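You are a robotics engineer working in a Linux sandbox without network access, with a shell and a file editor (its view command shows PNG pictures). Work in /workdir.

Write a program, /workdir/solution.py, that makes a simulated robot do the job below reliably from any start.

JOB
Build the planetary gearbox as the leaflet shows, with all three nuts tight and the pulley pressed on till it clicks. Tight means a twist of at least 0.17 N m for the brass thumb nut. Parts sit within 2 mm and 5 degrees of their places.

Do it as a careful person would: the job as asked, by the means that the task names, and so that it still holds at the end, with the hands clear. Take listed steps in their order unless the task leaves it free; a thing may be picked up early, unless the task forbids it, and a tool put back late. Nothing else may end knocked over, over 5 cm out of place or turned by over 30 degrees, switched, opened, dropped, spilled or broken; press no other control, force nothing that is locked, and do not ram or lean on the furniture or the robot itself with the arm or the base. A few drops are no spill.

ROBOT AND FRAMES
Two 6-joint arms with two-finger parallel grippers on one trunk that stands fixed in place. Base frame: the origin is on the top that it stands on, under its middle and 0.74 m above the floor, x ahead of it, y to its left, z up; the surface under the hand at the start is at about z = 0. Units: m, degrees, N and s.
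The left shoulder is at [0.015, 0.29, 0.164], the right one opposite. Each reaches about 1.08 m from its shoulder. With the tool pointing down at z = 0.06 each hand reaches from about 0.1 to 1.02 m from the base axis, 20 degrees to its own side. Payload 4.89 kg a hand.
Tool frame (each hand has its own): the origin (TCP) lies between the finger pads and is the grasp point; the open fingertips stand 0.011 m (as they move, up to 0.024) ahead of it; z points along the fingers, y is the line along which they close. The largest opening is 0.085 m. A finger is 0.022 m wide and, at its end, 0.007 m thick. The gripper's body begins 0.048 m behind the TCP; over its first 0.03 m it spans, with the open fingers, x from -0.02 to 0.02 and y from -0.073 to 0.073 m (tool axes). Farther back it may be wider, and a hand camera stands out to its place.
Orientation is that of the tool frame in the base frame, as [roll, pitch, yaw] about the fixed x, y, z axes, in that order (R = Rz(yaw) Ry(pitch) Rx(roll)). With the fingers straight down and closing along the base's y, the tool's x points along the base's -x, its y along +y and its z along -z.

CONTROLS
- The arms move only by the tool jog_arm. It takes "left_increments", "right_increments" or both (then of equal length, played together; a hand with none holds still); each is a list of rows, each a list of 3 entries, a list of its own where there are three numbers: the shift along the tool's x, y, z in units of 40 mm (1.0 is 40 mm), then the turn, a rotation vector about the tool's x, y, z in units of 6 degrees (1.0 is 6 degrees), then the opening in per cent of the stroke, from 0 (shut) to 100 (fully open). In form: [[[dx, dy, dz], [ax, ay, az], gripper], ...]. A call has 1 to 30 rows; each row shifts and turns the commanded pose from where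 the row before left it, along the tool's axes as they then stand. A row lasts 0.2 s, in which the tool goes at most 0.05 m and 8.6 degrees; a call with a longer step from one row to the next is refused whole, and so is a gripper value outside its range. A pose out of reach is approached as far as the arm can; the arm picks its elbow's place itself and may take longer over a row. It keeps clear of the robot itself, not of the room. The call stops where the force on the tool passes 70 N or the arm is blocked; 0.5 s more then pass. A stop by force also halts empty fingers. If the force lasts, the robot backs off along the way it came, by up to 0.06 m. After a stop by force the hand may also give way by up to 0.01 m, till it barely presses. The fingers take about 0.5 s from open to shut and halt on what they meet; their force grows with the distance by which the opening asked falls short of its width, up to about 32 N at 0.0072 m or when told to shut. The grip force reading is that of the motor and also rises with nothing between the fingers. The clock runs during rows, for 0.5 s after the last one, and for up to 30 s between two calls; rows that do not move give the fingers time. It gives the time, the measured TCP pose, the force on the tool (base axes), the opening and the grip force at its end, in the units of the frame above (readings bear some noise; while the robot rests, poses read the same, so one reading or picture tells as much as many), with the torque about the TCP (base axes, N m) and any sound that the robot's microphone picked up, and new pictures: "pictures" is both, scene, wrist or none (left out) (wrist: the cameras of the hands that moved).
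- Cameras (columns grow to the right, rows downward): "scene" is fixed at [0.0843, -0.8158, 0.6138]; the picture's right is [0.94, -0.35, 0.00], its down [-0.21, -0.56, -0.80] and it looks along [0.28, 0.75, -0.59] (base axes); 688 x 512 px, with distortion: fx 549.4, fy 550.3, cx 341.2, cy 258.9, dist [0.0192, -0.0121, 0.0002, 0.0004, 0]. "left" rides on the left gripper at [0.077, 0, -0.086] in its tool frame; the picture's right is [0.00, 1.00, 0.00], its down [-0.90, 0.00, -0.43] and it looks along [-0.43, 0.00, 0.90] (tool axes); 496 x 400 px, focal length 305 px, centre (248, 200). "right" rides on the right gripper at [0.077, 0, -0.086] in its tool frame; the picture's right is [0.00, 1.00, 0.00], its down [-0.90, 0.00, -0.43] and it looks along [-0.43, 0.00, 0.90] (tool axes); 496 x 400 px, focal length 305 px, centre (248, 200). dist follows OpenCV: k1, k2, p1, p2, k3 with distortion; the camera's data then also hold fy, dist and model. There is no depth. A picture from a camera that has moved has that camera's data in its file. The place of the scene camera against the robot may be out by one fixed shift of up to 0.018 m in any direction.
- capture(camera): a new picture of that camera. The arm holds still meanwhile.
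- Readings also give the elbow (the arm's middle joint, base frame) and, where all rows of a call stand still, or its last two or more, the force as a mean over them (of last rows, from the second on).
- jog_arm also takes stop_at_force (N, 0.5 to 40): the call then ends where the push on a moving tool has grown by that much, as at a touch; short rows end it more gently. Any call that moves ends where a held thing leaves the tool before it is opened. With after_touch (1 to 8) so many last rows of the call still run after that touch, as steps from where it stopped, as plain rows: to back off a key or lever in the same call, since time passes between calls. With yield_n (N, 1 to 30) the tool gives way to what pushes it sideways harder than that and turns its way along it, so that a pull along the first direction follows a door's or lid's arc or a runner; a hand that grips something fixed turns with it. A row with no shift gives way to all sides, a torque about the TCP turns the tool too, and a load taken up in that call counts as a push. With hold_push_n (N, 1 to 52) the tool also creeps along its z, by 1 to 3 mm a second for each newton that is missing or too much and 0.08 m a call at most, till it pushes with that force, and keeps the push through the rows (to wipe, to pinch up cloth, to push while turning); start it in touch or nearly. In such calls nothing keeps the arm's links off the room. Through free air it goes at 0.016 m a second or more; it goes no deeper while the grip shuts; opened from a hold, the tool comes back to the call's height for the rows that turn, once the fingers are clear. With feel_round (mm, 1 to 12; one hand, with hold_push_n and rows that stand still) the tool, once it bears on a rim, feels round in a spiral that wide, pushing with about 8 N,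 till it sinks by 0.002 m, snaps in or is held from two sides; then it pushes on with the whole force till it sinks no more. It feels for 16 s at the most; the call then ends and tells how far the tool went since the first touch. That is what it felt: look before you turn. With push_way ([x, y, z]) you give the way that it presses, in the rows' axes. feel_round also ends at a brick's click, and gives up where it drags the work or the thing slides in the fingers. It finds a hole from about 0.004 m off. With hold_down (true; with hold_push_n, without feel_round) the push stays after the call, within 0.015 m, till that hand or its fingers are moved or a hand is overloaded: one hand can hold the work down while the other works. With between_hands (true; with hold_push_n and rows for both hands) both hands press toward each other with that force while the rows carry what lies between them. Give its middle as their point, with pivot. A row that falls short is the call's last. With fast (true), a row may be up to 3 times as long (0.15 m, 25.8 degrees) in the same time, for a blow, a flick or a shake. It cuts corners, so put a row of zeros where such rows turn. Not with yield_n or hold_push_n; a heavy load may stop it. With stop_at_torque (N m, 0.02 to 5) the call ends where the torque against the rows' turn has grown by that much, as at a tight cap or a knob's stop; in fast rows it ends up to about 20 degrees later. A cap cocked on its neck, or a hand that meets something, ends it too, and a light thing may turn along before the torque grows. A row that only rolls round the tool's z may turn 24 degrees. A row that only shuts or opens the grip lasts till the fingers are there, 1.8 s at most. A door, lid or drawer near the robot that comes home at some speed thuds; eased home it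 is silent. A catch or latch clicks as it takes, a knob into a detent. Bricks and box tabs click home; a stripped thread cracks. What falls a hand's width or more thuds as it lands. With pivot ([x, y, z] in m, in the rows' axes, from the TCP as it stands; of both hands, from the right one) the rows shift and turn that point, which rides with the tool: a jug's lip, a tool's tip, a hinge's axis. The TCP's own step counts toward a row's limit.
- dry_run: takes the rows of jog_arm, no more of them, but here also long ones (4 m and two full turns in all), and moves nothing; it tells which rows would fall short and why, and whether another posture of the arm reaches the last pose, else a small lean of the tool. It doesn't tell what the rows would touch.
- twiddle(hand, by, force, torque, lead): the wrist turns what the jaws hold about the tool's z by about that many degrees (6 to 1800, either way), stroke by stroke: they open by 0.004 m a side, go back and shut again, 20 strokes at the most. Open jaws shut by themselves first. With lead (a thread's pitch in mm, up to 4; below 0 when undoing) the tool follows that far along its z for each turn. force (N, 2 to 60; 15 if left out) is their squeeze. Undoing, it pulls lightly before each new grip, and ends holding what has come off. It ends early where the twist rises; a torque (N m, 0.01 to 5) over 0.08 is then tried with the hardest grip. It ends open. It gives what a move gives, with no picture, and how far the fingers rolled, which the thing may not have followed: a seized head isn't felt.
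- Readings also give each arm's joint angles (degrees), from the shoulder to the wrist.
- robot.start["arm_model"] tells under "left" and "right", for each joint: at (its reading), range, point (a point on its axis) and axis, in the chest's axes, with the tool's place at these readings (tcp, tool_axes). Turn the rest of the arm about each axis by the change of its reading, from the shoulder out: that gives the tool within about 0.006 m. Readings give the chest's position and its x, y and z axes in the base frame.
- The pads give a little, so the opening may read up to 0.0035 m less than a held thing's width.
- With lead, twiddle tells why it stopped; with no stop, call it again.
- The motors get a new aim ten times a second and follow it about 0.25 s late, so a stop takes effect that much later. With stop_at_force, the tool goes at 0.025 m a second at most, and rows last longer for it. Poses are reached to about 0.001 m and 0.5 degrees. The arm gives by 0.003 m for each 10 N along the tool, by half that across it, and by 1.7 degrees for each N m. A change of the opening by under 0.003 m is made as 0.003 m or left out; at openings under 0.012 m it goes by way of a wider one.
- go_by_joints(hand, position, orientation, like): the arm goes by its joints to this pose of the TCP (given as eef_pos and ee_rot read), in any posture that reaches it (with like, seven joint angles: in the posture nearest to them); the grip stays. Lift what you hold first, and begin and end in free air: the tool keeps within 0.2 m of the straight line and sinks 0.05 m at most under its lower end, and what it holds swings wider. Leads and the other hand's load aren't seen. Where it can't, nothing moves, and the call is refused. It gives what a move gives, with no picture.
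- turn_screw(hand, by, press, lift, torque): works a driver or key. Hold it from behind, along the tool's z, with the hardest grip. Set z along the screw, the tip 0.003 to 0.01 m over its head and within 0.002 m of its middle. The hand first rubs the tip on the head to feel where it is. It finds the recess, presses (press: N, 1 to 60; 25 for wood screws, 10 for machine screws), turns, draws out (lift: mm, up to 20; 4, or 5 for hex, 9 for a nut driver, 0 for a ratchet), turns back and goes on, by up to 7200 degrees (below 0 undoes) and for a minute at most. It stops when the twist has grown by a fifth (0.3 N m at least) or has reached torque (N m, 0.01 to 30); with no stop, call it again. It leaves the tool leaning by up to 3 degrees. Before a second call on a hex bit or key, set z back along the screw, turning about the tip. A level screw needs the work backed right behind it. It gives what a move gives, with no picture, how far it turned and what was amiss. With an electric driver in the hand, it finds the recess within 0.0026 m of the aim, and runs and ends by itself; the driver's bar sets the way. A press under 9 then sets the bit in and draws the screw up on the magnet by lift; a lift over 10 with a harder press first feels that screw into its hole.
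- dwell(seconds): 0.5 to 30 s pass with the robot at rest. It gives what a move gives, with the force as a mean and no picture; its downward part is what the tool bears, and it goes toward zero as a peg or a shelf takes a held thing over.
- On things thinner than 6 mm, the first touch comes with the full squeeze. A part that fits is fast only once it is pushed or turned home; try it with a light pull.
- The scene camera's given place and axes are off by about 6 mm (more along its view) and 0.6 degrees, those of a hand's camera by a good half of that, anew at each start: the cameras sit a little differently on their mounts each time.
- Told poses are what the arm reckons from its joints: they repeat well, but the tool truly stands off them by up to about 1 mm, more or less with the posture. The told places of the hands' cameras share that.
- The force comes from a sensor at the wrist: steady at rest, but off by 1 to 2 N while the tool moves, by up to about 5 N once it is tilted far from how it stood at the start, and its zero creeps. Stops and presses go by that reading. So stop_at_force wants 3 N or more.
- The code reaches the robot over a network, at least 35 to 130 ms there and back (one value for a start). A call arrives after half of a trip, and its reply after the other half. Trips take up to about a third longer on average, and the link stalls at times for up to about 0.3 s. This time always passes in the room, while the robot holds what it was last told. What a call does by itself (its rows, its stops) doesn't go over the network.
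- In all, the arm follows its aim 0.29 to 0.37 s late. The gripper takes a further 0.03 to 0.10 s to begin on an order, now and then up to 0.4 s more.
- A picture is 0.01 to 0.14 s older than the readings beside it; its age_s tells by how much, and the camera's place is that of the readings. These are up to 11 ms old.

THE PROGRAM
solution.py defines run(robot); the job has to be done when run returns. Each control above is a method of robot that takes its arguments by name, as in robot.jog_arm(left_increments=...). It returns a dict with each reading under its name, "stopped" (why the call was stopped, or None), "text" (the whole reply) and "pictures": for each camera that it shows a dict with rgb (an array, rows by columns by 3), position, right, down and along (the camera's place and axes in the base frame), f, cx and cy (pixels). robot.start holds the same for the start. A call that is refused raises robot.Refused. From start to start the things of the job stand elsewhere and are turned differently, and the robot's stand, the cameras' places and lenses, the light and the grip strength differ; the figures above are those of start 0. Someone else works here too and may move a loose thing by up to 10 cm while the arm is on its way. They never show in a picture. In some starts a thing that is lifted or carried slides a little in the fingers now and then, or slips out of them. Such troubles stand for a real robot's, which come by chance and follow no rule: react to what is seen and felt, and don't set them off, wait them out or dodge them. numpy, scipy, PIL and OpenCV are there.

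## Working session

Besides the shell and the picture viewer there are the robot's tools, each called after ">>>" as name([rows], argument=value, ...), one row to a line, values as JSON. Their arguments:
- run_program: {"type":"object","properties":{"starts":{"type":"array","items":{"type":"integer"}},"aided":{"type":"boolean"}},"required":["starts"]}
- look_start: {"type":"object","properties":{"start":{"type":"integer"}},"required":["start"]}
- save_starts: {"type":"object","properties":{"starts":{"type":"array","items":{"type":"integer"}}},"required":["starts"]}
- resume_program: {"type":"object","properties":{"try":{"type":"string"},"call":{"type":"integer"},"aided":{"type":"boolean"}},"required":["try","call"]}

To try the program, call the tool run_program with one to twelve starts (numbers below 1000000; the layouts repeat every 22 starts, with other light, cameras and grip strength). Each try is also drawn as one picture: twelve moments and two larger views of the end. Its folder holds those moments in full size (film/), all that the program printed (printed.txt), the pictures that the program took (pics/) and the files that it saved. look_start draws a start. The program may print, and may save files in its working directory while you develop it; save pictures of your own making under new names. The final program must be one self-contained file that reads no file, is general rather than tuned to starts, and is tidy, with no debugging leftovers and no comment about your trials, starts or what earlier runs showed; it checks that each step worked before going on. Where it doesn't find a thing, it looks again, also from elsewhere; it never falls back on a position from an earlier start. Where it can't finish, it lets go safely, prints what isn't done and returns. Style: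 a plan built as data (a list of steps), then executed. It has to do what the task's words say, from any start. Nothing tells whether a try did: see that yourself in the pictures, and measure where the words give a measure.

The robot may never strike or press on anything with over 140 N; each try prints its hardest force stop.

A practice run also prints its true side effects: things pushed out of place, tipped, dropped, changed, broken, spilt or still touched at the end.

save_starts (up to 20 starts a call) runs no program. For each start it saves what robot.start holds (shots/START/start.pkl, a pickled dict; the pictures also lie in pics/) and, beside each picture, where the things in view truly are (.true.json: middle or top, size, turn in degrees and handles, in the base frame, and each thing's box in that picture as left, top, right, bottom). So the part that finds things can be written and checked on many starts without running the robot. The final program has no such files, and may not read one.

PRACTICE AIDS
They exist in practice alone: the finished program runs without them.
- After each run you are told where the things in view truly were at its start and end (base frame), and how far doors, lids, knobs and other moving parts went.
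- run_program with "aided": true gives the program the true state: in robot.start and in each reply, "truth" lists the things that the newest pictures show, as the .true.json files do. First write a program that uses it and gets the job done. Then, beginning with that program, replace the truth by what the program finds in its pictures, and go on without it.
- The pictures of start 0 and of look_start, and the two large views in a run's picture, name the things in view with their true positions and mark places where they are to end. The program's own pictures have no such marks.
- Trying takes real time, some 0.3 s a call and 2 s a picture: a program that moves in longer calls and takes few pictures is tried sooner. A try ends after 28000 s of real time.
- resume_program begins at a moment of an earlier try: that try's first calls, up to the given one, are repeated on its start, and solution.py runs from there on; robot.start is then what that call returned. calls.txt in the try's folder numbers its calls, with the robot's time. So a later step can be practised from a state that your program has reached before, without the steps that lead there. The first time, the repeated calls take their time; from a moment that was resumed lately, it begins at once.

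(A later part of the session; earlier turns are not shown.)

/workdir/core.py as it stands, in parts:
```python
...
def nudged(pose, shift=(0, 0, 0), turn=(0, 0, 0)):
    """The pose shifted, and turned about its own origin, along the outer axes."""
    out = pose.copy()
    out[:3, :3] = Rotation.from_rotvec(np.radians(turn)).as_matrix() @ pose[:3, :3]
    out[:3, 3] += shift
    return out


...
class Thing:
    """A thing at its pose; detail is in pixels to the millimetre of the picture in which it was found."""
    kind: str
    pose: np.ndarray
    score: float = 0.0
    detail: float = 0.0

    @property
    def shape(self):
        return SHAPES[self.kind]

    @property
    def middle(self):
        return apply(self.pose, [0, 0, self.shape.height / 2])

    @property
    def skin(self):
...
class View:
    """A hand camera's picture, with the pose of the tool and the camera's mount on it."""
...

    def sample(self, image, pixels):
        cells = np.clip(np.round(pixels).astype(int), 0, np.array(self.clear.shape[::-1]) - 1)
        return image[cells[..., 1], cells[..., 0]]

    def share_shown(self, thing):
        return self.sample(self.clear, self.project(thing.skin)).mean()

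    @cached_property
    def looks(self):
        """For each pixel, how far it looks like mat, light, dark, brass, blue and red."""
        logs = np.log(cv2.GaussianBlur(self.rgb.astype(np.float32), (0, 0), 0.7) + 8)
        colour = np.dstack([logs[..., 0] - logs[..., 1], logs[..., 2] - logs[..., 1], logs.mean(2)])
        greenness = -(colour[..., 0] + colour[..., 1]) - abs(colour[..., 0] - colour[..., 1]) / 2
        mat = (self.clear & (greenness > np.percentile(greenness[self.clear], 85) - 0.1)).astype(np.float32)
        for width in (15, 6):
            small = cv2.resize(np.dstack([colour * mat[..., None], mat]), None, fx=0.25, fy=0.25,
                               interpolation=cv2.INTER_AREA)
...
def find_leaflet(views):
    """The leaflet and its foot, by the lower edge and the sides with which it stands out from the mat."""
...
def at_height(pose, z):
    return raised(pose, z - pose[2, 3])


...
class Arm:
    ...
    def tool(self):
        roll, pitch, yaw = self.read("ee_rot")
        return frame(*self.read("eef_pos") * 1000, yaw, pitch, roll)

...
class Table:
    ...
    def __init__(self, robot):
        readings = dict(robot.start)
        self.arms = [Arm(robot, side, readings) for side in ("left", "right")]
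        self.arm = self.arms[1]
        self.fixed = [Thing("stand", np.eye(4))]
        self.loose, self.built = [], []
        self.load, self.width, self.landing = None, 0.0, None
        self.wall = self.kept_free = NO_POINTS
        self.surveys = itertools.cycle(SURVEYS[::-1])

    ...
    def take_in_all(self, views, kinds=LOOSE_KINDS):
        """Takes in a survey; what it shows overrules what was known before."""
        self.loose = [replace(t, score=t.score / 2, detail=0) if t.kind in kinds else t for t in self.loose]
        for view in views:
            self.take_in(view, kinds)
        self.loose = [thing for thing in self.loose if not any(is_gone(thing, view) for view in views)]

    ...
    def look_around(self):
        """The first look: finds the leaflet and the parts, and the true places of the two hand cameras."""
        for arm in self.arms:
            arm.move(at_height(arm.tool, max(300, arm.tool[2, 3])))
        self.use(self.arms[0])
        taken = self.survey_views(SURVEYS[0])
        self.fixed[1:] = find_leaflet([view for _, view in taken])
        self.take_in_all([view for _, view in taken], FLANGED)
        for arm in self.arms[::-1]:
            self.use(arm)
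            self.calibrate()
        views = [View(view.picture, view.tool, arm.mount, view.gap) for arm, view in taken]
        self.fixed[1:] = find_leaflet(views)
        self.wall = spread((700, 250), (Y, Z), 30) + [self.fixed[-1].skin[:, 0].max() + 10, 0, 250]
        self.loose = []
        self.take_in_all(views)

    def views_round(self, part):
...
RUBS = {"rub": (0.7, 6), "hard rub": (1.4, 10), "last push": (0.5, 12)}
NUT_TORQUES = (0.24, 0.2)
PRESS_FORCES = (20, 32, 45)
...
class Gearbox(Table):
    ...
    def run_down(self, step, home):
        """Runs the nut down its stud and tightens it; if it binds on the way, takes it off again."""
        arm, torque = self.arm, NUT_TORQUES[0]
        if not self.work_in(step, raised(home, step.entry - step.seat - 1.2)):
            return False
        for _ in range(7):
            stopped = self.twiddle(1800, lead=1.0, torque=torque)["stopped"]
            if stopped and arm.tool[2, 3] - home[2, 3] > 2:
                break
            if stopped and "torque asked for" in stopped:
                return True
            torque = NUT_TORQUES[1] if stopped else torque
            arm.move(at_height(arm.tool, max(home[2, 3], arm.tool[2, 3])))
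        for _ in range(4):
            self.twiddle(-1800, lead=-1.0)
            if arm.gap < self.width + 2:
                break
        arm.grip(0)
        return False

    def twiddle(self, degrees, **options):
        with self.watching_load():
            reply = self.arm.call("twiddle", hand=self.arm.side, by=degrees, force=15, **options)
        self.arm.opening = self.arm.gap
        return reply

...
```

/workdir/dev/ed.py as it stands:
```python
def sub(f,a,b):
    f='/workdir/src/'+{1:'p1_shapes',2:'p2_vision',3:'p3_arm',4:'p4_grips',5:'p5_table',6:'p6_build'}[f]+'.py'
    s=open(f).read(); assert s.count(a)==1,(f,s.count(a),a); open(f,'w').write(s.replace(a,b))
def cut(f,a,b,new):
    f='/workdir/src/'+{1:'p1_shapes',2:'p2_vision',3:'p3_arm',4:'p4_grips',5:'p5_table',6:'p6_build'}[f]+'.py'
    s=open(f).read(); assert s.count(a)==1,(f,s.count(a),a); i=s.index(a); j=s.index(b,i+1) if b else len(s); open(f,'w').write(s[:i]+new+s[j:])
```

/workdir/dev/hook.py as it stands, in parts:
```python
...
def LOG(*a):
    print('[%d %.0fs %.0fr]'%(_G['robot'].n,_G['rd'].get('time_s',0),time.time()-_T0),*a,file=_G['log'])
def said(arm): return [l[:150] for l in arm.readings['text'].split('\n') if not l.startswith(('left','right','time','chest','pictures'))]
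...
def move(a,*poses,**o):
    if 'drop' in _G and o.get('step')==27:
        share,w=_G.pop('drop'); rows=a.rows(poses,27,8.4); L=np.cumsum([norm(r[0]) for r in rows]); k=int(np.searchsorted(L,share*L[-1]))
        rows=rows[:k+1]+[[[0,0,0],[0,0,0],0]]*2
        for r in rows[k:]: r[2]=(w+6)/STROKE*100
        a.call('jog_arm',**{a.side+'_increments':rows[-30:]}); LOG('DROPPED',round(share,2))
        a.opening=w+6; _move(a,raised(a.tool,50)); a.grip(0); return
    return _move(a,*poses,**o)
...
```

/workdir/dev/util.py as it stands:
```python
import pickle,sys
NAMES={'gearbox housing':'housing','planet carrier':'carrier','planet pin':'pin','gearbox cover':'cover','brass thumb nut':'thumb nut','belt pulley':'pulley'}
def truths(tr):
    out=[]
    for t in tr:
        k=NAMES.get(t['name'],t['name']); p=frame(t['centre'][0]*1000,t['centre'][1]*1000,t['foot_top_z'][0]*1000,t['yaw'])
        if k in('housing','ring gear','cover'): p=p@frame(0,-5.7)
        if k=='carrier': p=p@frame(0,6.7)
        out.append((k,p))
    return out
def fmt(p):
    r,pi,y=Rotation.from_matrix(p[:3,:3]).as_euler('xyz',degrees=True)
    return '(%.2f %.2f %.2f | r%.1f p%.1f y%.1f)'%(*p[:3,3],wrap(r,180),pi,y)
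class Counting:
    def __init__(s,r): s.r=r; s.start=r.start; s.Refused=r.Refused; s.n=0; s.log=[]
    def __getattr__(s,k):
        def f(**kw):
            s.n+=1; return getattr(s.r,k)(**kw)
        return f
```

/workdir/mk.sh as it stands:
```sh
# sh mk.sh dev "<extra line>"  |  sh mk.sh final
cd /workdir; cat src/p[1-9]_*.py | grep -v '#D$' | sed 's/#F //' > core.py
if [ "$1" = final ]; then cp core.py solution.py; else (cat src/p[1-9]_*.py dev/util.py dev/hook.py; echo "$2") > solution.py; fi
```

```bash
cd /workdir && cat > /tmp/e.py <<'E'
from ed import *
sub(2,'''    @cached_property
    def gains(self):''','''    @property
    def gains(self):''')
sub(5,'''        views = [View(view.picture, view.tool, arm.mount, view.gap) for arm, view in taken]
        self.fixed[1:] = find_leaflet(views)
''','''        taken = [View(view.picture, view.tool, arm.mount, view.gap) for arm, view in taken]
        self.fixed[1:] = find_leaflet(taken)
''')
sub(5,'''        self.loose = []
        self.take_in_all(views)
''','''        self.loose = []
        self.take_in_all(taken)
''')
sub(6,'NUT_TORQUES = (0.24, 0.2)','NUT_TORQUES = (0.24,) * 4 + (0.21,) * 2 + (0.19,) * 4')
sub(6,'''        arm, torque = self.arm, NUT_TORQUES[0]
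''','''        arm = self.arm
''')
sub(6,'''        for _ in range(7):
            stopped = self.twiddle(1800, lead=1.0, torque=torque)["stopped"]
''','''        for torque in NUT_TORQUES:
            stopped = self.twiddle(1800, lead=1.0, torque=torque)["stopped"]
''')
sub(6,'''            if stopped and arm.tool[2, 3] - home[2, 3] > 2:
                break
''','''            offset = (arm.tool - home)[:3, 3]
            if stopped and offset[2] > 2:
                break
''')
sub(6,'''            torque = NUT_TORQUES[1] if stopped else torque
            arm.move(at_height(arm.tool, max(home[2, 3], arm.tool[2, 3])))
''','''            arm.move(nudged(arm.tool, -offset + max(offset[2], 0) * Z))
''')
E
PYTHONPATH=dev python3 /tmp/e.py; sed -i "s/time.time()-_T0),\*a/time.process_time()),*a/" dev/hook.py; grep -h "stopped: " runs/0*/log.txt | grep twiddled | sed 's/.*stopped: //; s/\].*//' | sort | uniq -c; grep -h "twiddled" runs/026_start339/log.txt | head -6 | cut -c1-200; grep -h -A8 "40.0', 'strokes: 2" runs/026_start339/log.txt | cut -c1-200
```

```text
     70 the twist at the wrist rose to the torque asked for'
[203 533s 742r] twiddled (0.15 0.59 -4.50 | r0.3 p-0.4 y170.2) ['fingers rolled: 1070.0', 'strokes: 7'] [ 0.05  0.07 -0.01]
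[205 603s 941r] twiddled (1.07 0.81 -2.41 | r0.3 p0.6 y169.9) ['fingers rolled: 1080.0', 'strokes: 7'] [0.05 0.06 0.  ]
[207 626s 1007r] twiddled (0.32 1.07 -2.11 | r-0.3 p-0.5 y-17.6) ['fingers rolled: 40.0', 'strokes: 2', 'stopped: the twist at the wrist rose to the torque asked for'] [ 0.02  0.12 -0.01]
[218 888s 1737r] twiddled (-0.55 -0.28 -4.40 | r-0.4 p0.1 y-79.8) ['fingers rolled: 1180.0', 'strokes: 7'] [-0.03  0.08  0.01]
[220 966s 1961r] twiddled (-1.26 0.33 -0.80 | r0.2 p-0.3 y158.9) ['fingers rolled: 999.0', 'strokes: 8', 'stopped: the twist at the wrist rose to the torque asked for'] [0.   0.03 0.01]
[235 1051s 2144r] twiddled (0.47 -0.37 -2.20 | r-0.4 p0.6 y150.4) ['fingers rolled: 1050.0', 'strokes: 7'] [0.05 0.05 0.  ]
[207 626s 1007r] twiddled (0.32 1.07 -2.11 | r-0.3 p-0.5 y-17.6) ['fingers rolled: 40.0', 'strokes: 2', 'stopped: the twist at the wrist rose to the torque asked for'] [ 0.02  0.12 -0.01]
[208 697s 1262r] undone (1.04 1.66 -3.81 | r0.1 p-0.4 y-128.1) ['fingers rolled: -831.0', 'strokes: 7']
[209 768s 1455r] undone (0.81 2.26 -6.01 | r-1.1 p-0.4 y-127.6) ['fingers rolled: -900.0', 'strokes: 6']
[210 811s 1555r] undone (1.55 2.30 -12.12 | r-0.6 p0.0 y-127.3) ['fingers rolled: -540.0', 'strokes: 4', 'stopped: it has come off its thread and is still held']
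[213 816s 1562r] held (0.02 -0.05 29.80 | r0.1 p-0.3 y-149.5) best (0.51 -0.12 29.80 | r0.1 p-0.3 y-149.5) other (-0.68 -0.10 31.45 | r0.3 p-0.2 y-149.5) [0.8  0.81] None [250.6  21.1 112.2]
[213 816s 1562r] gearbox by cover (-1.58 0.63 0.00 | r0.0 p0.0 y1.0) 0.66
[215 820s 1569r] lowered (0.10 -0.05 -1.50 | r0.1 p0.2 y0.2) [0.9 0.  0.9]
[216 823s 1579r] rubbed 0.7 (-0.03 0.05 -0.10 | r0.1 p0.1 y0.0) [-0.1 -1.3  6.5]
[217 824s 1582r] lowered (0.10 -0.05 -1.40 | r0.0 p0.2 y0.2) [0.9 0.2 1.7]
```

```bash
cd /workdir && cat > /tmp/e.py <<'E'
from ed import *
sub(6,'if stopped and offset[2] > 2:','if stopped and offset[2] > 3:')
E
PYTHONPATH=dev python3 /tmp/e.py; sh mk.sh dev "DROPS={3:.7,4:.3,8:.6,9:.2,10:.3,11:.3,12:.5,13:.3,14:.5,15:.4,16:.3,17:.4,18:.5}" && python3 -c "import solution"
```

```text
(no output)
```

>>> run_program(starts=[698,699,690,685,687,689,691,692], aided=true)

```text
start 698: the program ran to its end; ended at 1943 s after 552 calls; force stops 0; side effects: none; picture: runs/030_start698/film.png
truly, at the start (base frame, m): gearbox housing middle [0.398, 0.041, 0.034], turned 8.0 degrees; large bearing middle [0.159, 0.187, 0.006], turned 45.0 degrees; planet carrier middle [0.279, 0.022, 0.021], turned 12.0 degrees; planet gear middle [0.415, 0.231, 0.011], turned 93.0 degrees; planet pin middle [0.4, 0.352, 0.015], turned 123.0 degrees; planet gear middle [0.171, 0.279, 0.011], turned -15.0 degrees; planet gear middle [0.245, 0.287, 0.011], turned 169.0 degrees; ring gear middle [0.285, -0.119, 0.007], turned -111.0 degrees; sun gear middle [0.245, 0.157, 0.03], turned -44.0 degrees; gearbox cover middle [0.315, -0.352, 0.014], turned 157.0 degrees; small bearing middle [0.375, -0.234, 0.005], turned -33.0 degrees; brass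 thumb nut middle [0.116, 0.048, 0.007], turned 177.0 degrees; brass thumb nut middle [0.057, -0.078, 0.007], turned -5.0 degrees; brass thumb nut middle [0.576, -0.199, 0.007], turned 170.0 degrees; belt pulley middle [0.441, -0.08, 0.008], turned 9.0 degrees; gearbox leaflet middle [0.602, 0.052, 0.133], turned -95.0 degrees
truly, at the end (base frame, m): gearbox housing middle [0.397, 0.04, 0.034], turned 7.0 degrees; ring gear middle [0.402, 0.032, 0.037], turned -113.0 degrees; sun gear middle [0.398, 0.035, 0.06], turned -59.0 degrees; gearbox cover middle [0.402, 0.032, 0.058], turned -113.0 degrees; small bearing middle [0.397, 0.035, 0.071], turned 13.0 degrees; brass thumb nut middle [0.354, 0.002, 0.069], turned 123.0 degrees; brass thumb nut middle [0.447, 0.013, 0.069], turned -123.0 degrees; brass thumb nut middle [0.391, 0.088, 0.069], turned 169.0 degrees; belt pulley middle [0.398, 0.035, 0.084], turned 150.0 degrees
While trying to seat the carrier: the carrier slipped out of the fingers.
While trying to seat the ring gear: the ring gear slipped out of the fingers.
While trying to seat the planet gear: the planet gear slipped out of the fingers.
While trying to screw the thumb nut: the thumb nut slipped out of the fingers.
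While trying to screw the thumb nut: the thumb nut slipped out of the fingers.
While trying to seat the small bearing: the small bearing slipped out of the fingers.
While trying to seat the pulley: the pulley slipped out of the fingers.
Stopped: no attempt to press the pulley worked. Not done: press the pulley.

start 699: the program ran to its end; ended at 691 s after 157 calls; force stops 0; side effects: none; picture: runs/030_start699/film.png
truly, at the start (base frame, m): gearbox housing middle [0.259, 0.051, 0.034], turned -91.0 degrees; large bearing middle [0.13, -0.045, 0.006], turned -62.0 degrees; planet carrier middle [0.047, 0.086, 0.021], turned -1.0 degrees; planet pin middle [0.175, 0.078, 0.015], turned 137.0 degrees; planet gear middle [0.162, 0.132, 0.011], turned -30.0 degrees; planet pin middle [0.507, 0.397, 0.015], turned -118.0 degrees; planet gear middle [0.421, 0.339, 0.011], turned -94.0 degrees; planet pin middle [0.376, -0.038, 0.015], turned 116.0 degrees; planet gear middle [0.416, 0.235, 0.011], turned 66.0 degrees; ring gear middle [0.387, -0.129, 0.007], turned -172.0 degrees; sun gear middle [0.208, -0.123, 0.03], turned 77.0 degrees; gearbox cover middle [0.475, -0.289, 0.014], turned 137.0 degrees; small bearing middle [0.178, -0.237, 0.005], turned 142.0 degrees; brass thumb nut middle [0.436, 0.123, 0.007], turned -42.0 degrees; brass thumb nut middle [0.366, 0.056, 0.007], turned -95.0 degrees; brass thumb nut middle [0.211, -0.049, 0.007], turned 3.0 degrees
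truly, at the end (base frame, m): gearbox housing middle [0.259, 0.051, 0.034], turned -91.0 degrees; large bearing middle [0.253, 0.051, 0.014], turned -59.0 degrees; planet carrier middle [0.272, -0.203, 0.025], turned 15.0 degrees; planet pin middle [0.175, 0.078, 0.015], turned 137.0 degrees; planet gear middle [0.162, 0.132, 0.011], turned -30.0 degrees; planet pin middle [0.507, 0.397, 0.015], turned -118.0 degrees; planet gear middle [0.421, 0.339, 0.011], turned -94.0 degrees; planet pin middle [0.376, -0.038, 0.015], turned 116.0 degrees; planet gear middle [0.416, 0.235, 0.011], turned 66.0 degrees; ring gear middle [0.387, -0.129, 0.007], turned -172.0 degrees; sun gear middle [0.208, -0.123, 0.03], turned 77.0 degrees; gearbox cover middle [0.475, -0.289, 0.014], turned 137.0 degrees; small bearing middle [0.178, -0.237, 0.005], turned 142.0 degrees; brass thumb nut middle [0.436, 0.123, 0.007], turned -42.0 degrees; brass thumb nut middle [0.366, 0.056, 0.007], turned -95.0 degrees; brass thumb nut middle [0.211, -0.049, 0.007], turned 3.0 degrees
While trying to seat the large bearing: the large bearing slipped out of the fingers.
While trying to seat the carrier: the fingers did not get hold of the carrier.
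While trying to seat the carrier: the carrier is not where it was.
While trying to seat the carrier: the carrier is not where it was.
While trying to seat the carrier: the carrier is not where it was.
While trying to seat the carrier: the carrier is not where it was.
While trying to seat the carrier: the carrier is not where it was.
While trying to seat the carrier: the carrier is not where it was.
While trying to seat the carrier: the carrier is not where it was.
While trying to seat the carrier: the carrier is not where it was.
While trying to seat the carrier: the carrier is not where it was.
Stopped: no attempt to seat the carrier worked. Not done: seat the carrier, seat the pin, seat the pin, seat the pin, seat the ring gear, seat the planet gear, seat the planet gear, seat the planet gear, seat the sun gear, seat the cover, screw the thumb nut, screw the thumb nut, screw the thumb nut, seat the small bearing, seat the pulley, press the pulley.

start 690: the program ran to its end; ended at 1745 s after 461 calls; force stops 0; side effects: none; picture: runs/030_start690/film.png
truly, at the start (base frame, m): gearbox housing middle [0.113, 0.229, 0.034], turned 86.0 degrees; large bearing middle [0.232, 0.016, 0.006], turned -143.0 degrees; planet pin middle [0.482, 0.235, 0.015], turned -107.0 degrees; planet gear middle [0.373, 0.09, 0.011], turned 30.0 degrees; planet pin middle [0.337, 0.289, 0.015], turned 68.0 degrees; planet gear middle [0.373, 0.196, 0.011], turned -70.0 degrees; planet pin middle [0.113, 0.121, 0.015], turned 52.0 degrees; planet gear middle [0.372, -0.067, 0.011], turned 102.0 degrees; ring gear middle [0.112, -0.106, 0.007], turned -79.0 degrees; sun gear middle [0.465, -0.09, 0.03], turned 8.0 degrees; gearbox cover middle [0.443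, -0.403, 0.014], turned -172.0 degrees; small bearing middle [0.237, -0.186, 0.005], turned -111.0 degrees; brass thumb nut middle [0.295, -0.017, 0.007], turned 109.0 degrees; brass thumb nut middle [0.313, -0.182, 0.007], turned 32.0 degrees; brass thumb nut middle [0.312, -0.132, 0.007], turned -63.0 degrees; belt pulley middle [0.461, -0.24, 0.008], turned 164.0 degrees
truly, at the end (base frame, m): gearbox housing middle [0.204, 0.126, 0.034], turned 94.0 degrees; ring gear middle [0.212, 0.132, 0.037], turned -26.0 degrees; sun gear middle [0.21, 0.127, 0.06], turned 12.0 degrees; gearbox cover middle [0.213, 0.122, 0.058], turned -146.0 degrees; small bearing middle [0.21, 0.127, 0.071], turned 86.0 degrees; brass thumb nut middle [0.233, 0.175, 0.069], turned 148.0 degrees; brass thumb nut middle [0.24, 0.081, 0.069], turned 46.0 degrees; brass thumb nut middle [0.156, 0.123, 0.069], turned -94.0 degrees; belt pulley middle [0.21, 0.127, 0.085], turned 156.0 degrees
While trying to screw the thumb nut: the thumb nut slipped out of the fingers.
While trying to screw the thumb nut: the fingers did not get hold of the thumb nut.
While trying to seat the small bearing: the small bearing slipped out of the fingers.
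While trying to seat the small bearing: the fingers did not get hold of the small bearing.
While trying to seat the pulley: the pulley slipped out of the fingers.
The gearbox is built.

start 685: the program ran to its end; ended at 1718 s after 393 calls; force stops 0; side effects: none; picture: runs/030_start685/film.png
truly, at the start (base frame, m): gearbox housing middle [0.319, -0.041, 0.034], turned -176.0 degrees; planet carrier middle [0.253, 0.101, 0.016], turned -139.0 degrees; planet pin middle [0.472, 0.129, 0.015], turned -130.0 degrees; planet gear middle [0.496, 0.275, 0.011], turned 121.0 degrees; planet pin middle [0.473, -0.052, 0.015], turned -4.0 degrees; planet gear middle [0.372, 0.357, 0.011], turned -74.0 degrees; planet pin middle [0.379, 0.292, 0.015], turned -179.0 degrees; planet gear middle [0.212, 0.34, 0.011], turned 13.0 degrees; ring gear middle [0.364, -0.215, 0.007], turned -94.0 degrees; sun gear middle [0.379, 0.06, 0.03], turned -18.0 degrees; gearbox cover middle [0.29, -0.429, 0.014], turned -143.0 degrees; small bearing middle [0.112, -0.123, 0.005], turned -21.0 degrees; brass thumb nut middle [0.383, 0.187, 0.007], turned 133.0 degrees; brass thumb nut middle [0.435, -0.125, 0.007], turned -55.0 degrees; gearbox leaflet middle [0.615, -0.016, 0.133], turned -89.0 degrees; shaft rest middle [0.31, 0.17, 0.011], turned -90.0 degrees
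truly, at the end (base frame, m): gearbox housing middle [0.319, -0.041, 0.034], turned -176.0 degrees; planet carrier middle [0.325, -0.038, 0.022], turned 67.0 degrees; planet pin middle [0.297, -0.052, 0.039], turned -118.0 degrees; planet gear middle [0.343, -0.046, 0.041], turned 66.0 degrees; planet pin middle [0.315, -0.009, 0.039], turned -18.0 degrees; planet gear middle [0.297, -0.052, 0.041], turned -128.0 degrees; planet pin middle [0.343, -0.046, 0.039], turned 135.0 degrees; planet gear middle [0.387, 0.033, 0.014], turned -55.0 degrees; ring gear middle [0.323, -0.032, 0.037], turned -56.0 degrees; sun gear middle [0.379, 0.061, 0.03], turned -17.0 degrees; gearbox cover middle [0.29, -0.429, 0.014], turned -143.0 degrees; small bearing middle [0.112, -0.123, 0.005], turned -21.0 degrees; brass thumb nut middle [0.383, 0.187, 0.007], turned 133.0 degrees; brass thumb nut middle [0.435, -0.125, 0.007], turned -55.0 degrees; belt pulley middle [0.18, -0.035, 0.008], turned 109.0 degrees
While trying to seat the large bearing: the large bearing slipped out of the fingers.
While trying to seat the carrier: the fingers did not get hold of the carrier.
While trying to seat the planet gear: the planet gear slipped out of the fingers.
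While trying to seat the planet gear: the planet gear is not where it was.
While trying to seat the planet gear: the planet gear is not where it was.
While trying to seat the planet gear: the planet gear is not where it was.
While trying to seat the planet gear: the planet gear is not where it was.
While trying to seat the planet gear: the planet gear is not where it was.
While trying to seat the planet gear: the planet gear is not where it was.
While trying to seat the planet gear: the planet gear is not where it was.
While trying to seat the planet gear: the planet gear is not where it was.
While trying to seat the planet gear: the planet gear is not where it was.
While trying to seat the planet gear: the planet gear is not where it was.
While trying to seat the planet gear: the planet gear is not where it was.
Stopped: no attempt to seat the planet gear worked. Not done: seat the planet gear, seat the sun gear, seat the cover, screw the thumb nut, screw the thumb nut, screw the thumb nut, seat the small bearing, seat the pulley, press the pulley.

start 687: the program ran to its end; ended at 1297 s after 271 calls; force stops 0; side effects: none; picture: runs/030_start687/film.png
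truly, at the start (base frame, m): gearbox housing middle [0.328, -0.001, 0.034], turned 96.0 degrees; large bearing middle [0.189, -0.059, 0.006], turned 176.0 degrees; planet carrier middle [0.211, 0.352, 0.021], turned -29.0 degrees; planet pin middle [0.42, -0.036, 0.015], turned 41.0 degrees; planet gear middle [0.379, 0.339, 0.011], turned 134.0 degrees; planet pin middle [0.385, 0.236, 0.015], turned 38.0 degrees; planet gear middle [0.381, 0.191, 0.011], turned -113.0 degrees; planet pin middle [0.438, 0.309, 0.015], turned 173.0 degrees; planet gear middle [0.143, 0.232, 0.011], turned -28.0 degrees; ring gear middle [0.126, 0.123, 0.007], turned -167.0 degrees; sun gear middle [0.055, -0.184, 0.03], turned -110.0 degrees; gearbox cover middle [0.315, -0.323, 0.014], turned -23.0 degrees; small bearing middle [0.399, -0.136, 0.005], turned -179.0 degrees; brass thumb nut middle [0.343, -0.152, 0.007], turned 140.0 degrees; brass thumb nut middle [0.436, 0.074, 0.007], turned 43.0 degrees; brass thumb nut middle [0.343, 0.1, 0.007], turned -34.0 degrees
truly, at the end (base frame, m): gearbox housing middle [0.328, -0.001, 0.034], turned 96.0 degrees; planet carrier middle [0.329, 0.005, 0.022], turned -143.0 degrees; planet pin middle [0.323, -0.025, 0.039], turned 6.0 degrees; planet gear middle [0.36, 0.003, 0.041], turned 74.0 degrees; planet pin middle [0.36, 0.003, 0.039], turned 14.0 degrees; planet gear middle [0.344, -0.027, 0.046], turned 151.0 degrees; planet pin middle [0.317, 0.021, 0.039], turned 128.0 degrees; planet gear middle [0.317, 0.022, 0.041], turned -21.0 degrees; ring gear middle [0.337, -0.005, 0.037], turned -144.0 degrees; sun gear middle [0.055, -0.184, 0.03], turned -110.0 degrees; gearbox cover middle [0.315, -0.323, 0.014], turned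 -23.0 degrees; small bearing middle [0.399, -0.136, 0.005], turned -179.0 degrees; brass thumb nut middle [0.343, -0.152, 0.007], turned 140.0 degrees; brass thumb nut middle [0.436, 0.074, 0.007], turned 43.0 degrees; brass thumb nut middle [0.343, 0.1, 0.007], turned -34.0 degrees; belt pulley middle [0.571, -0.183, 0.008], turned -179.0 degrees
While trying to seat the large bearing: the large bearing slipped out of the fingers.
While trying to seat the carrier: the carrier slipped out of the fingers.
While trying to seat the planet gear: the planet gear slipped out of the fingers.
While trying to seat the planet gear: the planet gear cannot be gripped where it lies.
While trying to seat the planet gear: the planet gear cannot be gripped where it lies.
While trying to seat the planet gear: the planet gear cannot be gripped where it lies.
While trying to seat the planet gear: the planet gear cannot be gripped where it lies.
While trying to seat the planet gear: the planet gear cannot be gripped where it lies.
While trying to seat the planet gear: the planet gear cannot be gripped where it lies.
While trying to seat the planet gear: the planet gear cannot be gripped where it lies.
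While trying to seat the planet gear: the planet gear cannot be gripped where it lies.
While trying to seat the planet gear: the planet gear cannot be gripped where it lies.
While trying to seat the planet gear: the planet gear cannot be gripped where it lies.
While trying to seat the planet gear: the planet gear cannot be gripped where it lies.
Stopped: no attempt to seat the planet gear worked. Not done: seat the planet gear, seat the sun gear, seat the cover, screw the thumb nut, screw the thumb nut, screw the thumb nut, seat the small bearing, seat the pulley, press the pulley.

start 689: the program ran to its end; ended at 1875 s after 478 calls; force stops 0; side effects: none; picture: runs/030_start689/film.png
truly, at the start (base frame, m): gearbox housing middle [0.325, -0.011, 0.034], turned 119.0 degrees; large bearing middle [0.111, -0.003, 0.006], turned 125.0 degrees; planet carrier middle [0.168, 0.177, 0.021], turned -12.0 degrees; planet pin middle [0.259, 0.156, 0.015], turned -178.0 degrees; planet gear middle [0.45, 0.041, 0.011], turned 155.0 degrees; planet pin middle [0.233, 0.18, 0.015], turned -60.0 degrees; planet gear middle [0.475, 0.257, 0.011], turned -50.0 degrees; planet pin middle [0.262, 0.324, 0.015], turned -153.0 degrees; planet gear middle [0.118, 0.075, 0.011], turned -151.0 degrees; ring gear middle [0.355, -0.189, 0.007], turned -77.0 degrees; sun gear middle [0.138, -0.08, 0.03], turned 141.0 degrees; gearbox cover middle [0.331, -0.333, 0.014], turned -89.0 degrees; small bearing middle [0.565, -0.327, 0.005], turned -102.0 degrees; brass thumb nut middle [0.431, -0.397, 0.007], turned 166.0 degrees; brass thumb nut middle [0.154, -0.347, 0.007], turned 178.0 degrees; brass thumb nut middle [0.465, -0.175, 0.007], turned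 50.0 degrees
truly, at the end (base frame, m): gearbox housing middle [0.324, -0.01, 0.034], turned 119.0 degrees; planet carrier middle [0.329, -0.015, 0.022], turned -5.0 degrees; planet pin middle [0.327, -0.035, 0.039], turned 142.0 degrees; planet gear middle [0.327, -0.035, 0.041], turned 129.0 degrees; planet pin middle [0.307, 0.007, 0.039], turned -84.0 degrees; planet gear middle [0.354, 0.003, 0.041], turned -36.0 degrees; planet pin middle [0.354, 0.003, 0.039], turned -173.0 degrees; planet gear middle [0.307, 0.007, 0.041], turned -109.0 degrees; ring gear middle [0.329, -0.002, 0.037], turned -1.0 degrees; sun gear middle [0.33, -0.008, 0.06], turned 133.0 degrees; gearbox cover middle [0.416, 0.072, 0.014], turned -138.0 degrees; small bearing middle [0.565, -0.327, 0.005], turned -102.0 degrees; brass thumb nut middle [0.431, -0.397, 0.007], turned 166.0 degrees; brass thumb nut middle [0.465, -0.175, 0.007], turned 50.0 degrees; belt pulley middle [0.208, -0.039, 0.008], turned -130.0 degrees
While trying to seat the carrier: the carrier slipped out of the fingers.
While trying to seat the planet gear: the planet gear slipped out of the fingers.
While trying to seat the planet gear: the planet gear slipped out of the fingers.
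While trying to seat the planet gear: the planet gear slipped out of the fingers.
While trying to seat the planet gear: the planet gear cannot be gripped where it lies.
While trying to seat the planet gear: the planet gear slipped out of the fingers.
While trying to seat the sun gear: the sun gear slipped out of the fingers.
While trying to seat the cover: the cover slipped out of the fingers.
While trying to seat the cover: the fingers did not get hold of the cover.
While trying to seat the cover: the fingers did not get hold of the cover.
While trying to seat the cover: the fingers did not get hold of the cover.
While trying to seat the cover: the fingers did not get hold of the cover.
While trying to seat the cover: the fingers did not get hold of the cover.
While trying to seat the cover: the fingers did not get hold of the cover.
While trying to seat the cover: the fingers did not get hold of the cover.
While trying to seat the cover: the fingers did not get hold of the cover.
While trying to seat the cover: the fingers did not get hold of the cover.
While trying to seat the cover: the fingers did not get hold of the cover.
While trying to seat the cover: the fingers did not get hold of the cover.
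Stopped: no attempt to seat the cover worked. Not done: seat the cover, screw the thumb nut, screw the thumb nut, screw the thumb nut, seat the small bearing, seat the pulley, press the pulley.

start 691: the program ran to its end; ended at 1621 s after 420 calls; force stops 0; side effects: none; picture: runs/030_start691/film.png
truly, at the start (base frame, m): gearbox housing middle [0.301, -0.033, 0.034], turned -89.0 degrees; large bearing middle [0.209, 0.078, 0.006], turned 39.0 degrees; planet carrier middle [0.399, 0.184, 0.021], turned -170.0 degrees; planet pin middle [0.261, 0.156, 0.015], turned 147.0 degrees; planet gear middle [0.303, 0.305, 0.011], turned -10.0 degrees; planet pin middle [0.323, 0.046, 0.015], turned -176.0 degrees; planet gear middle [0.185, -0.048, 0.011], turned -160.0 degrees; planet pin middle [0.438, 0.27, 0.015], turned -176.0 degrees; planet gear middle [0.419, 0.021, 0.011], turned 76.0 degrees; ring gear middle [0.325, -0.164, 0.007], turned -90.0 degrees; sun gear middle [0.245, -0.297, 0.03], turned -30.0 degrees; gearbox cover middle [0.416, -0.414, 0.014], turned -111.0 degrees; small bearing middle [0.12, -0.306, 0.005], turned 95.0 degrees; brass thumb nut middle [0.211, -0.12, 0.007], turned 170.0 degrees; brass thumb nut middle [0.241, -0.196, 0.007], turned 3.0 degrees; brass thumb nut middle [0.298, -0.428, 0.007], turned 90.0 degrees
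truly, at the end (base frame, m): gearbox housing middle [0.3, -0.034, 0.034], turned -90.0 degrees; planet carrier middle [0.298, -0.029, 0.022], turned 149.0 degrees; planet pin middle [0.309, -0.012, 0.039], turned 86.0 degrees; planet gear middle [0.309, -0.058, 0.041], turned -59.0 degrees; planet pin middle [0.268, -0.034, 0.039], turned -109.0 degrees; planet gear middle [0.308, -0.012, 0.041], turned -179.0 degrees; planet pin middle [0.308, -0.058, 0.039], turned 116.0 degrees; planet gear middle [0.268, -0.034, 0.041], turned 84.0 degrees; ring gear middle [0.301, -0.035, 0.037], turned -90.0 degrees; sun gear middle [0.295, -0.035, 0.06], turned -2.0 degrees; gearbox cover middle [0.301, -0.035, 0.058], turned -90.0 degrees; small bearing middle [0.295, -0.035, 0.071], turned 43.0 degrees; brass thumb nut middle [0.268, 0.012, 0.069], turned 156.0 degrees; brass thumb nut middle [0.268, -0.081, 0.069], turned -26.0 degrees; brass thumb nut middle [0.349, -0.034, 0.069], turned 131.0 degrees; belt pulley middle [0.295, -0.035, 0.085], turned 21.0 degrees
While trying to seat the planet gear: the planet gear slipped out of the fingers.
While trying to seat the sun gear: the sun gear slipped out of the fingers.
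While trying to seat the cover: the cover slipped out of the fingers.
While trying to screw the thumb nut: the fingers did not get hold of the thumb nut.
While trying to seat the small bearing: the small bearing slipped out of the fingers.
The gearbox is built.

start 692: the program ran to its end; ended at 2319 s after 607 calls; force stops 0; side effects: none; picture: runs/030_start692/film.png
truly, at the start (base frame, m): gearbox housing middle [0.334, 0.04, 0.034], turned 179.0 degrees; large bearing middle [0.434, 0.266, 0.006], turned -148.0 degrees; planet carrier middle [0.231, 0.368, 0.021], turned -91.0 degrees; planet pin middle [0.332, 0.13, 0.015], turned 63.0 degrees; planet gear middle [0.276, -0.058, 0.011], turned -56.0 degrees; planet pin middle [0.201, 0.243, 0.015], turned -111.0 degrees; planet gear middle [0.45, 0.363, 0.011], turned -6.0 degrees; planet pin middle [0.378, 0.282, 0.015], turned -19.0 degrees; planet gear middle [0.155, 0.298, 0.011], turned 73.0 degrees; ring gear middle [0.162, 0.115, 0.007], turned 50.0 degrees; sun gear middle [0.5, -0.308, 0.03], turned 65.0 degrees; gearbox cover middle [0.23, -0.202, 0.014], turned -60.0 degrees; small bearing middle [0.363, -0.096, 0.005], turned -102.0 degrees; brass thumb nut middle [0.441, 0.11, 0.007], turned -175.0 degrees; brass thumb nut middle [0.429, -0.162, 0.007], turned 76.0 degrees; brass thumb nut middle [0.486, -0.251, 0.007], turned -129.0 degrees
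truly, at the end (base frame, m): gearbox housing middle [0.333, 0.039, 0.034], turned 179.0 degrees; planet carrier middle [0.333, 0.052, 0.022], turned -179.0 degrees; planet pin middle [0.31, 0.031, 0.039], turned 25.0 degrees; planet gear middle [0.358, 0.032, 0.041], turned -59.0 degrees; planet pin middle [0.357, 0.032, 0.039], turned -123.0 degrees; planet gear middle [0.311, 0.031, 0.041], turned -56.0 degrees; planet pin middle [0.333, 0.072, 0.039], turned -79.0 degrees; planet gear middle [0.333, 0.072, 0.041], turned 63.0 degrees; ring gear middle [0.329, 0.047, 0.037], turned 59.0 degrees; sun gear middle [0.334, 0.045, 0.06], turned 157.0 degrees; gearbox cover middle [0.338, 0.048, 0.058], turned -61.0 degrees; small bearing middle [0.363, -0.096, 0.005], turned -102.0 degrees; brass thumb nut middle [0.332, -0.009, 0.069], turned 154.0 degrees; brass thumb nut middle [0.409, 0.14, 0.007], turned -54.0 degrees; brass thumb nut middle [0.287, 0.072, 0.069], turned -93.0 degrees; belt pulley middle [0.188, -0.006, 0.008], turned 54.0 degrees
While trying to seat the large bearing: the large bearing slipped out of the fingers.
While trying to seat the carrier: the carrier slipped out of the fingers.
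While trying to seat the ring gear: the ring gear slipped out of the fingers.
While trying to seat the ring gear: the fingers did not get hold of the ring gear.
While trying to seat the ring gear: the ring gear slipped out of the fingers.
While trying to seat the planet gear: the planet gear slipped out of the fingers.
While trying to seat the sun gear: the sun gear slipped out of the fingers.
While trying to screw the thumb nut: the thumb nut slipped out of the fingers.
While trying to screw the thumb nut: the thumb nut slipped out of the fingers.
While trying to screw the thumb nut: the fingers did not get hold of the thumb nut.
While trying to screw the thumb nut: the thumb nut slipped out of the fingers.
Stopped: no attempt to screw the thumb nut worked. Not done: screw the thumb nut, seat the small bearing, seat the pulley, press the pulley.
```

```bash
cd /workdir; ls; wc -l src/*.py; cat mk.sh; cat dev/sum.sh; ls runs | tail -30
```

```text
core.py
dev
mk.sh
montage.py
pics
runs
shots
solution.py
src
start0
v
  302 src/p1_shapes.py
  473 src/p2_vision.py
  193 src/p3_arm.py
  130 src/p4_grips.py
  348 src/p5_table.py
  415 src/p6_build.py
 1861 total
# sh mk.sh dev "<extra line>"  |  sh mk.sh final
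cd /workdir; cat src/p[1-9]_*.py | grep -v '#D$' | sed 's/#F //' > core.py
if [ "$1" = final ]; then cp core.py solution.py; else (cat src/p[1-9]_*.py dev/util.py dev/hook.py; echo "$2") > solution.py; fi
for r in "$@"; do echo "== $r"; grep -E "=====|rubbed|felt|placed|lowered|PRINT|set down|twiddled|pressed" runs/$r/log.txt | sed -E 's/^\[([0-9]+) ([0-9]+)s [0-9]+r\] //' | awk '/=====/{printf " |%s",$2} /^lowered/{printf " L%.1f",$4} /^rubbed/{printf " R"} /^felt/{printf " FEEL"} /^set down/{printf " relay"} /^twiddled/{printf " T%.1f",$4} /^pressed/{printf " F%s",$2} /^placed/{printf " P%s",$9} /PRINT/{printf " [%s]",substr($0,7,60)}'; echo; done
026_start351
027_start338
028_start441
028_start442
028_start446
028_start454
028_start455
028_start456
028_start457
028_start458
029_start660
029_start661
029_start662
029_start666
029_start668
029_start674
029_start675
029_start676
029_start677
029_start678
029_start679
029_start680
030_start685
030_start687
030_start689
030_start690
030_start691
030_start692
030_start698
030_start699
```

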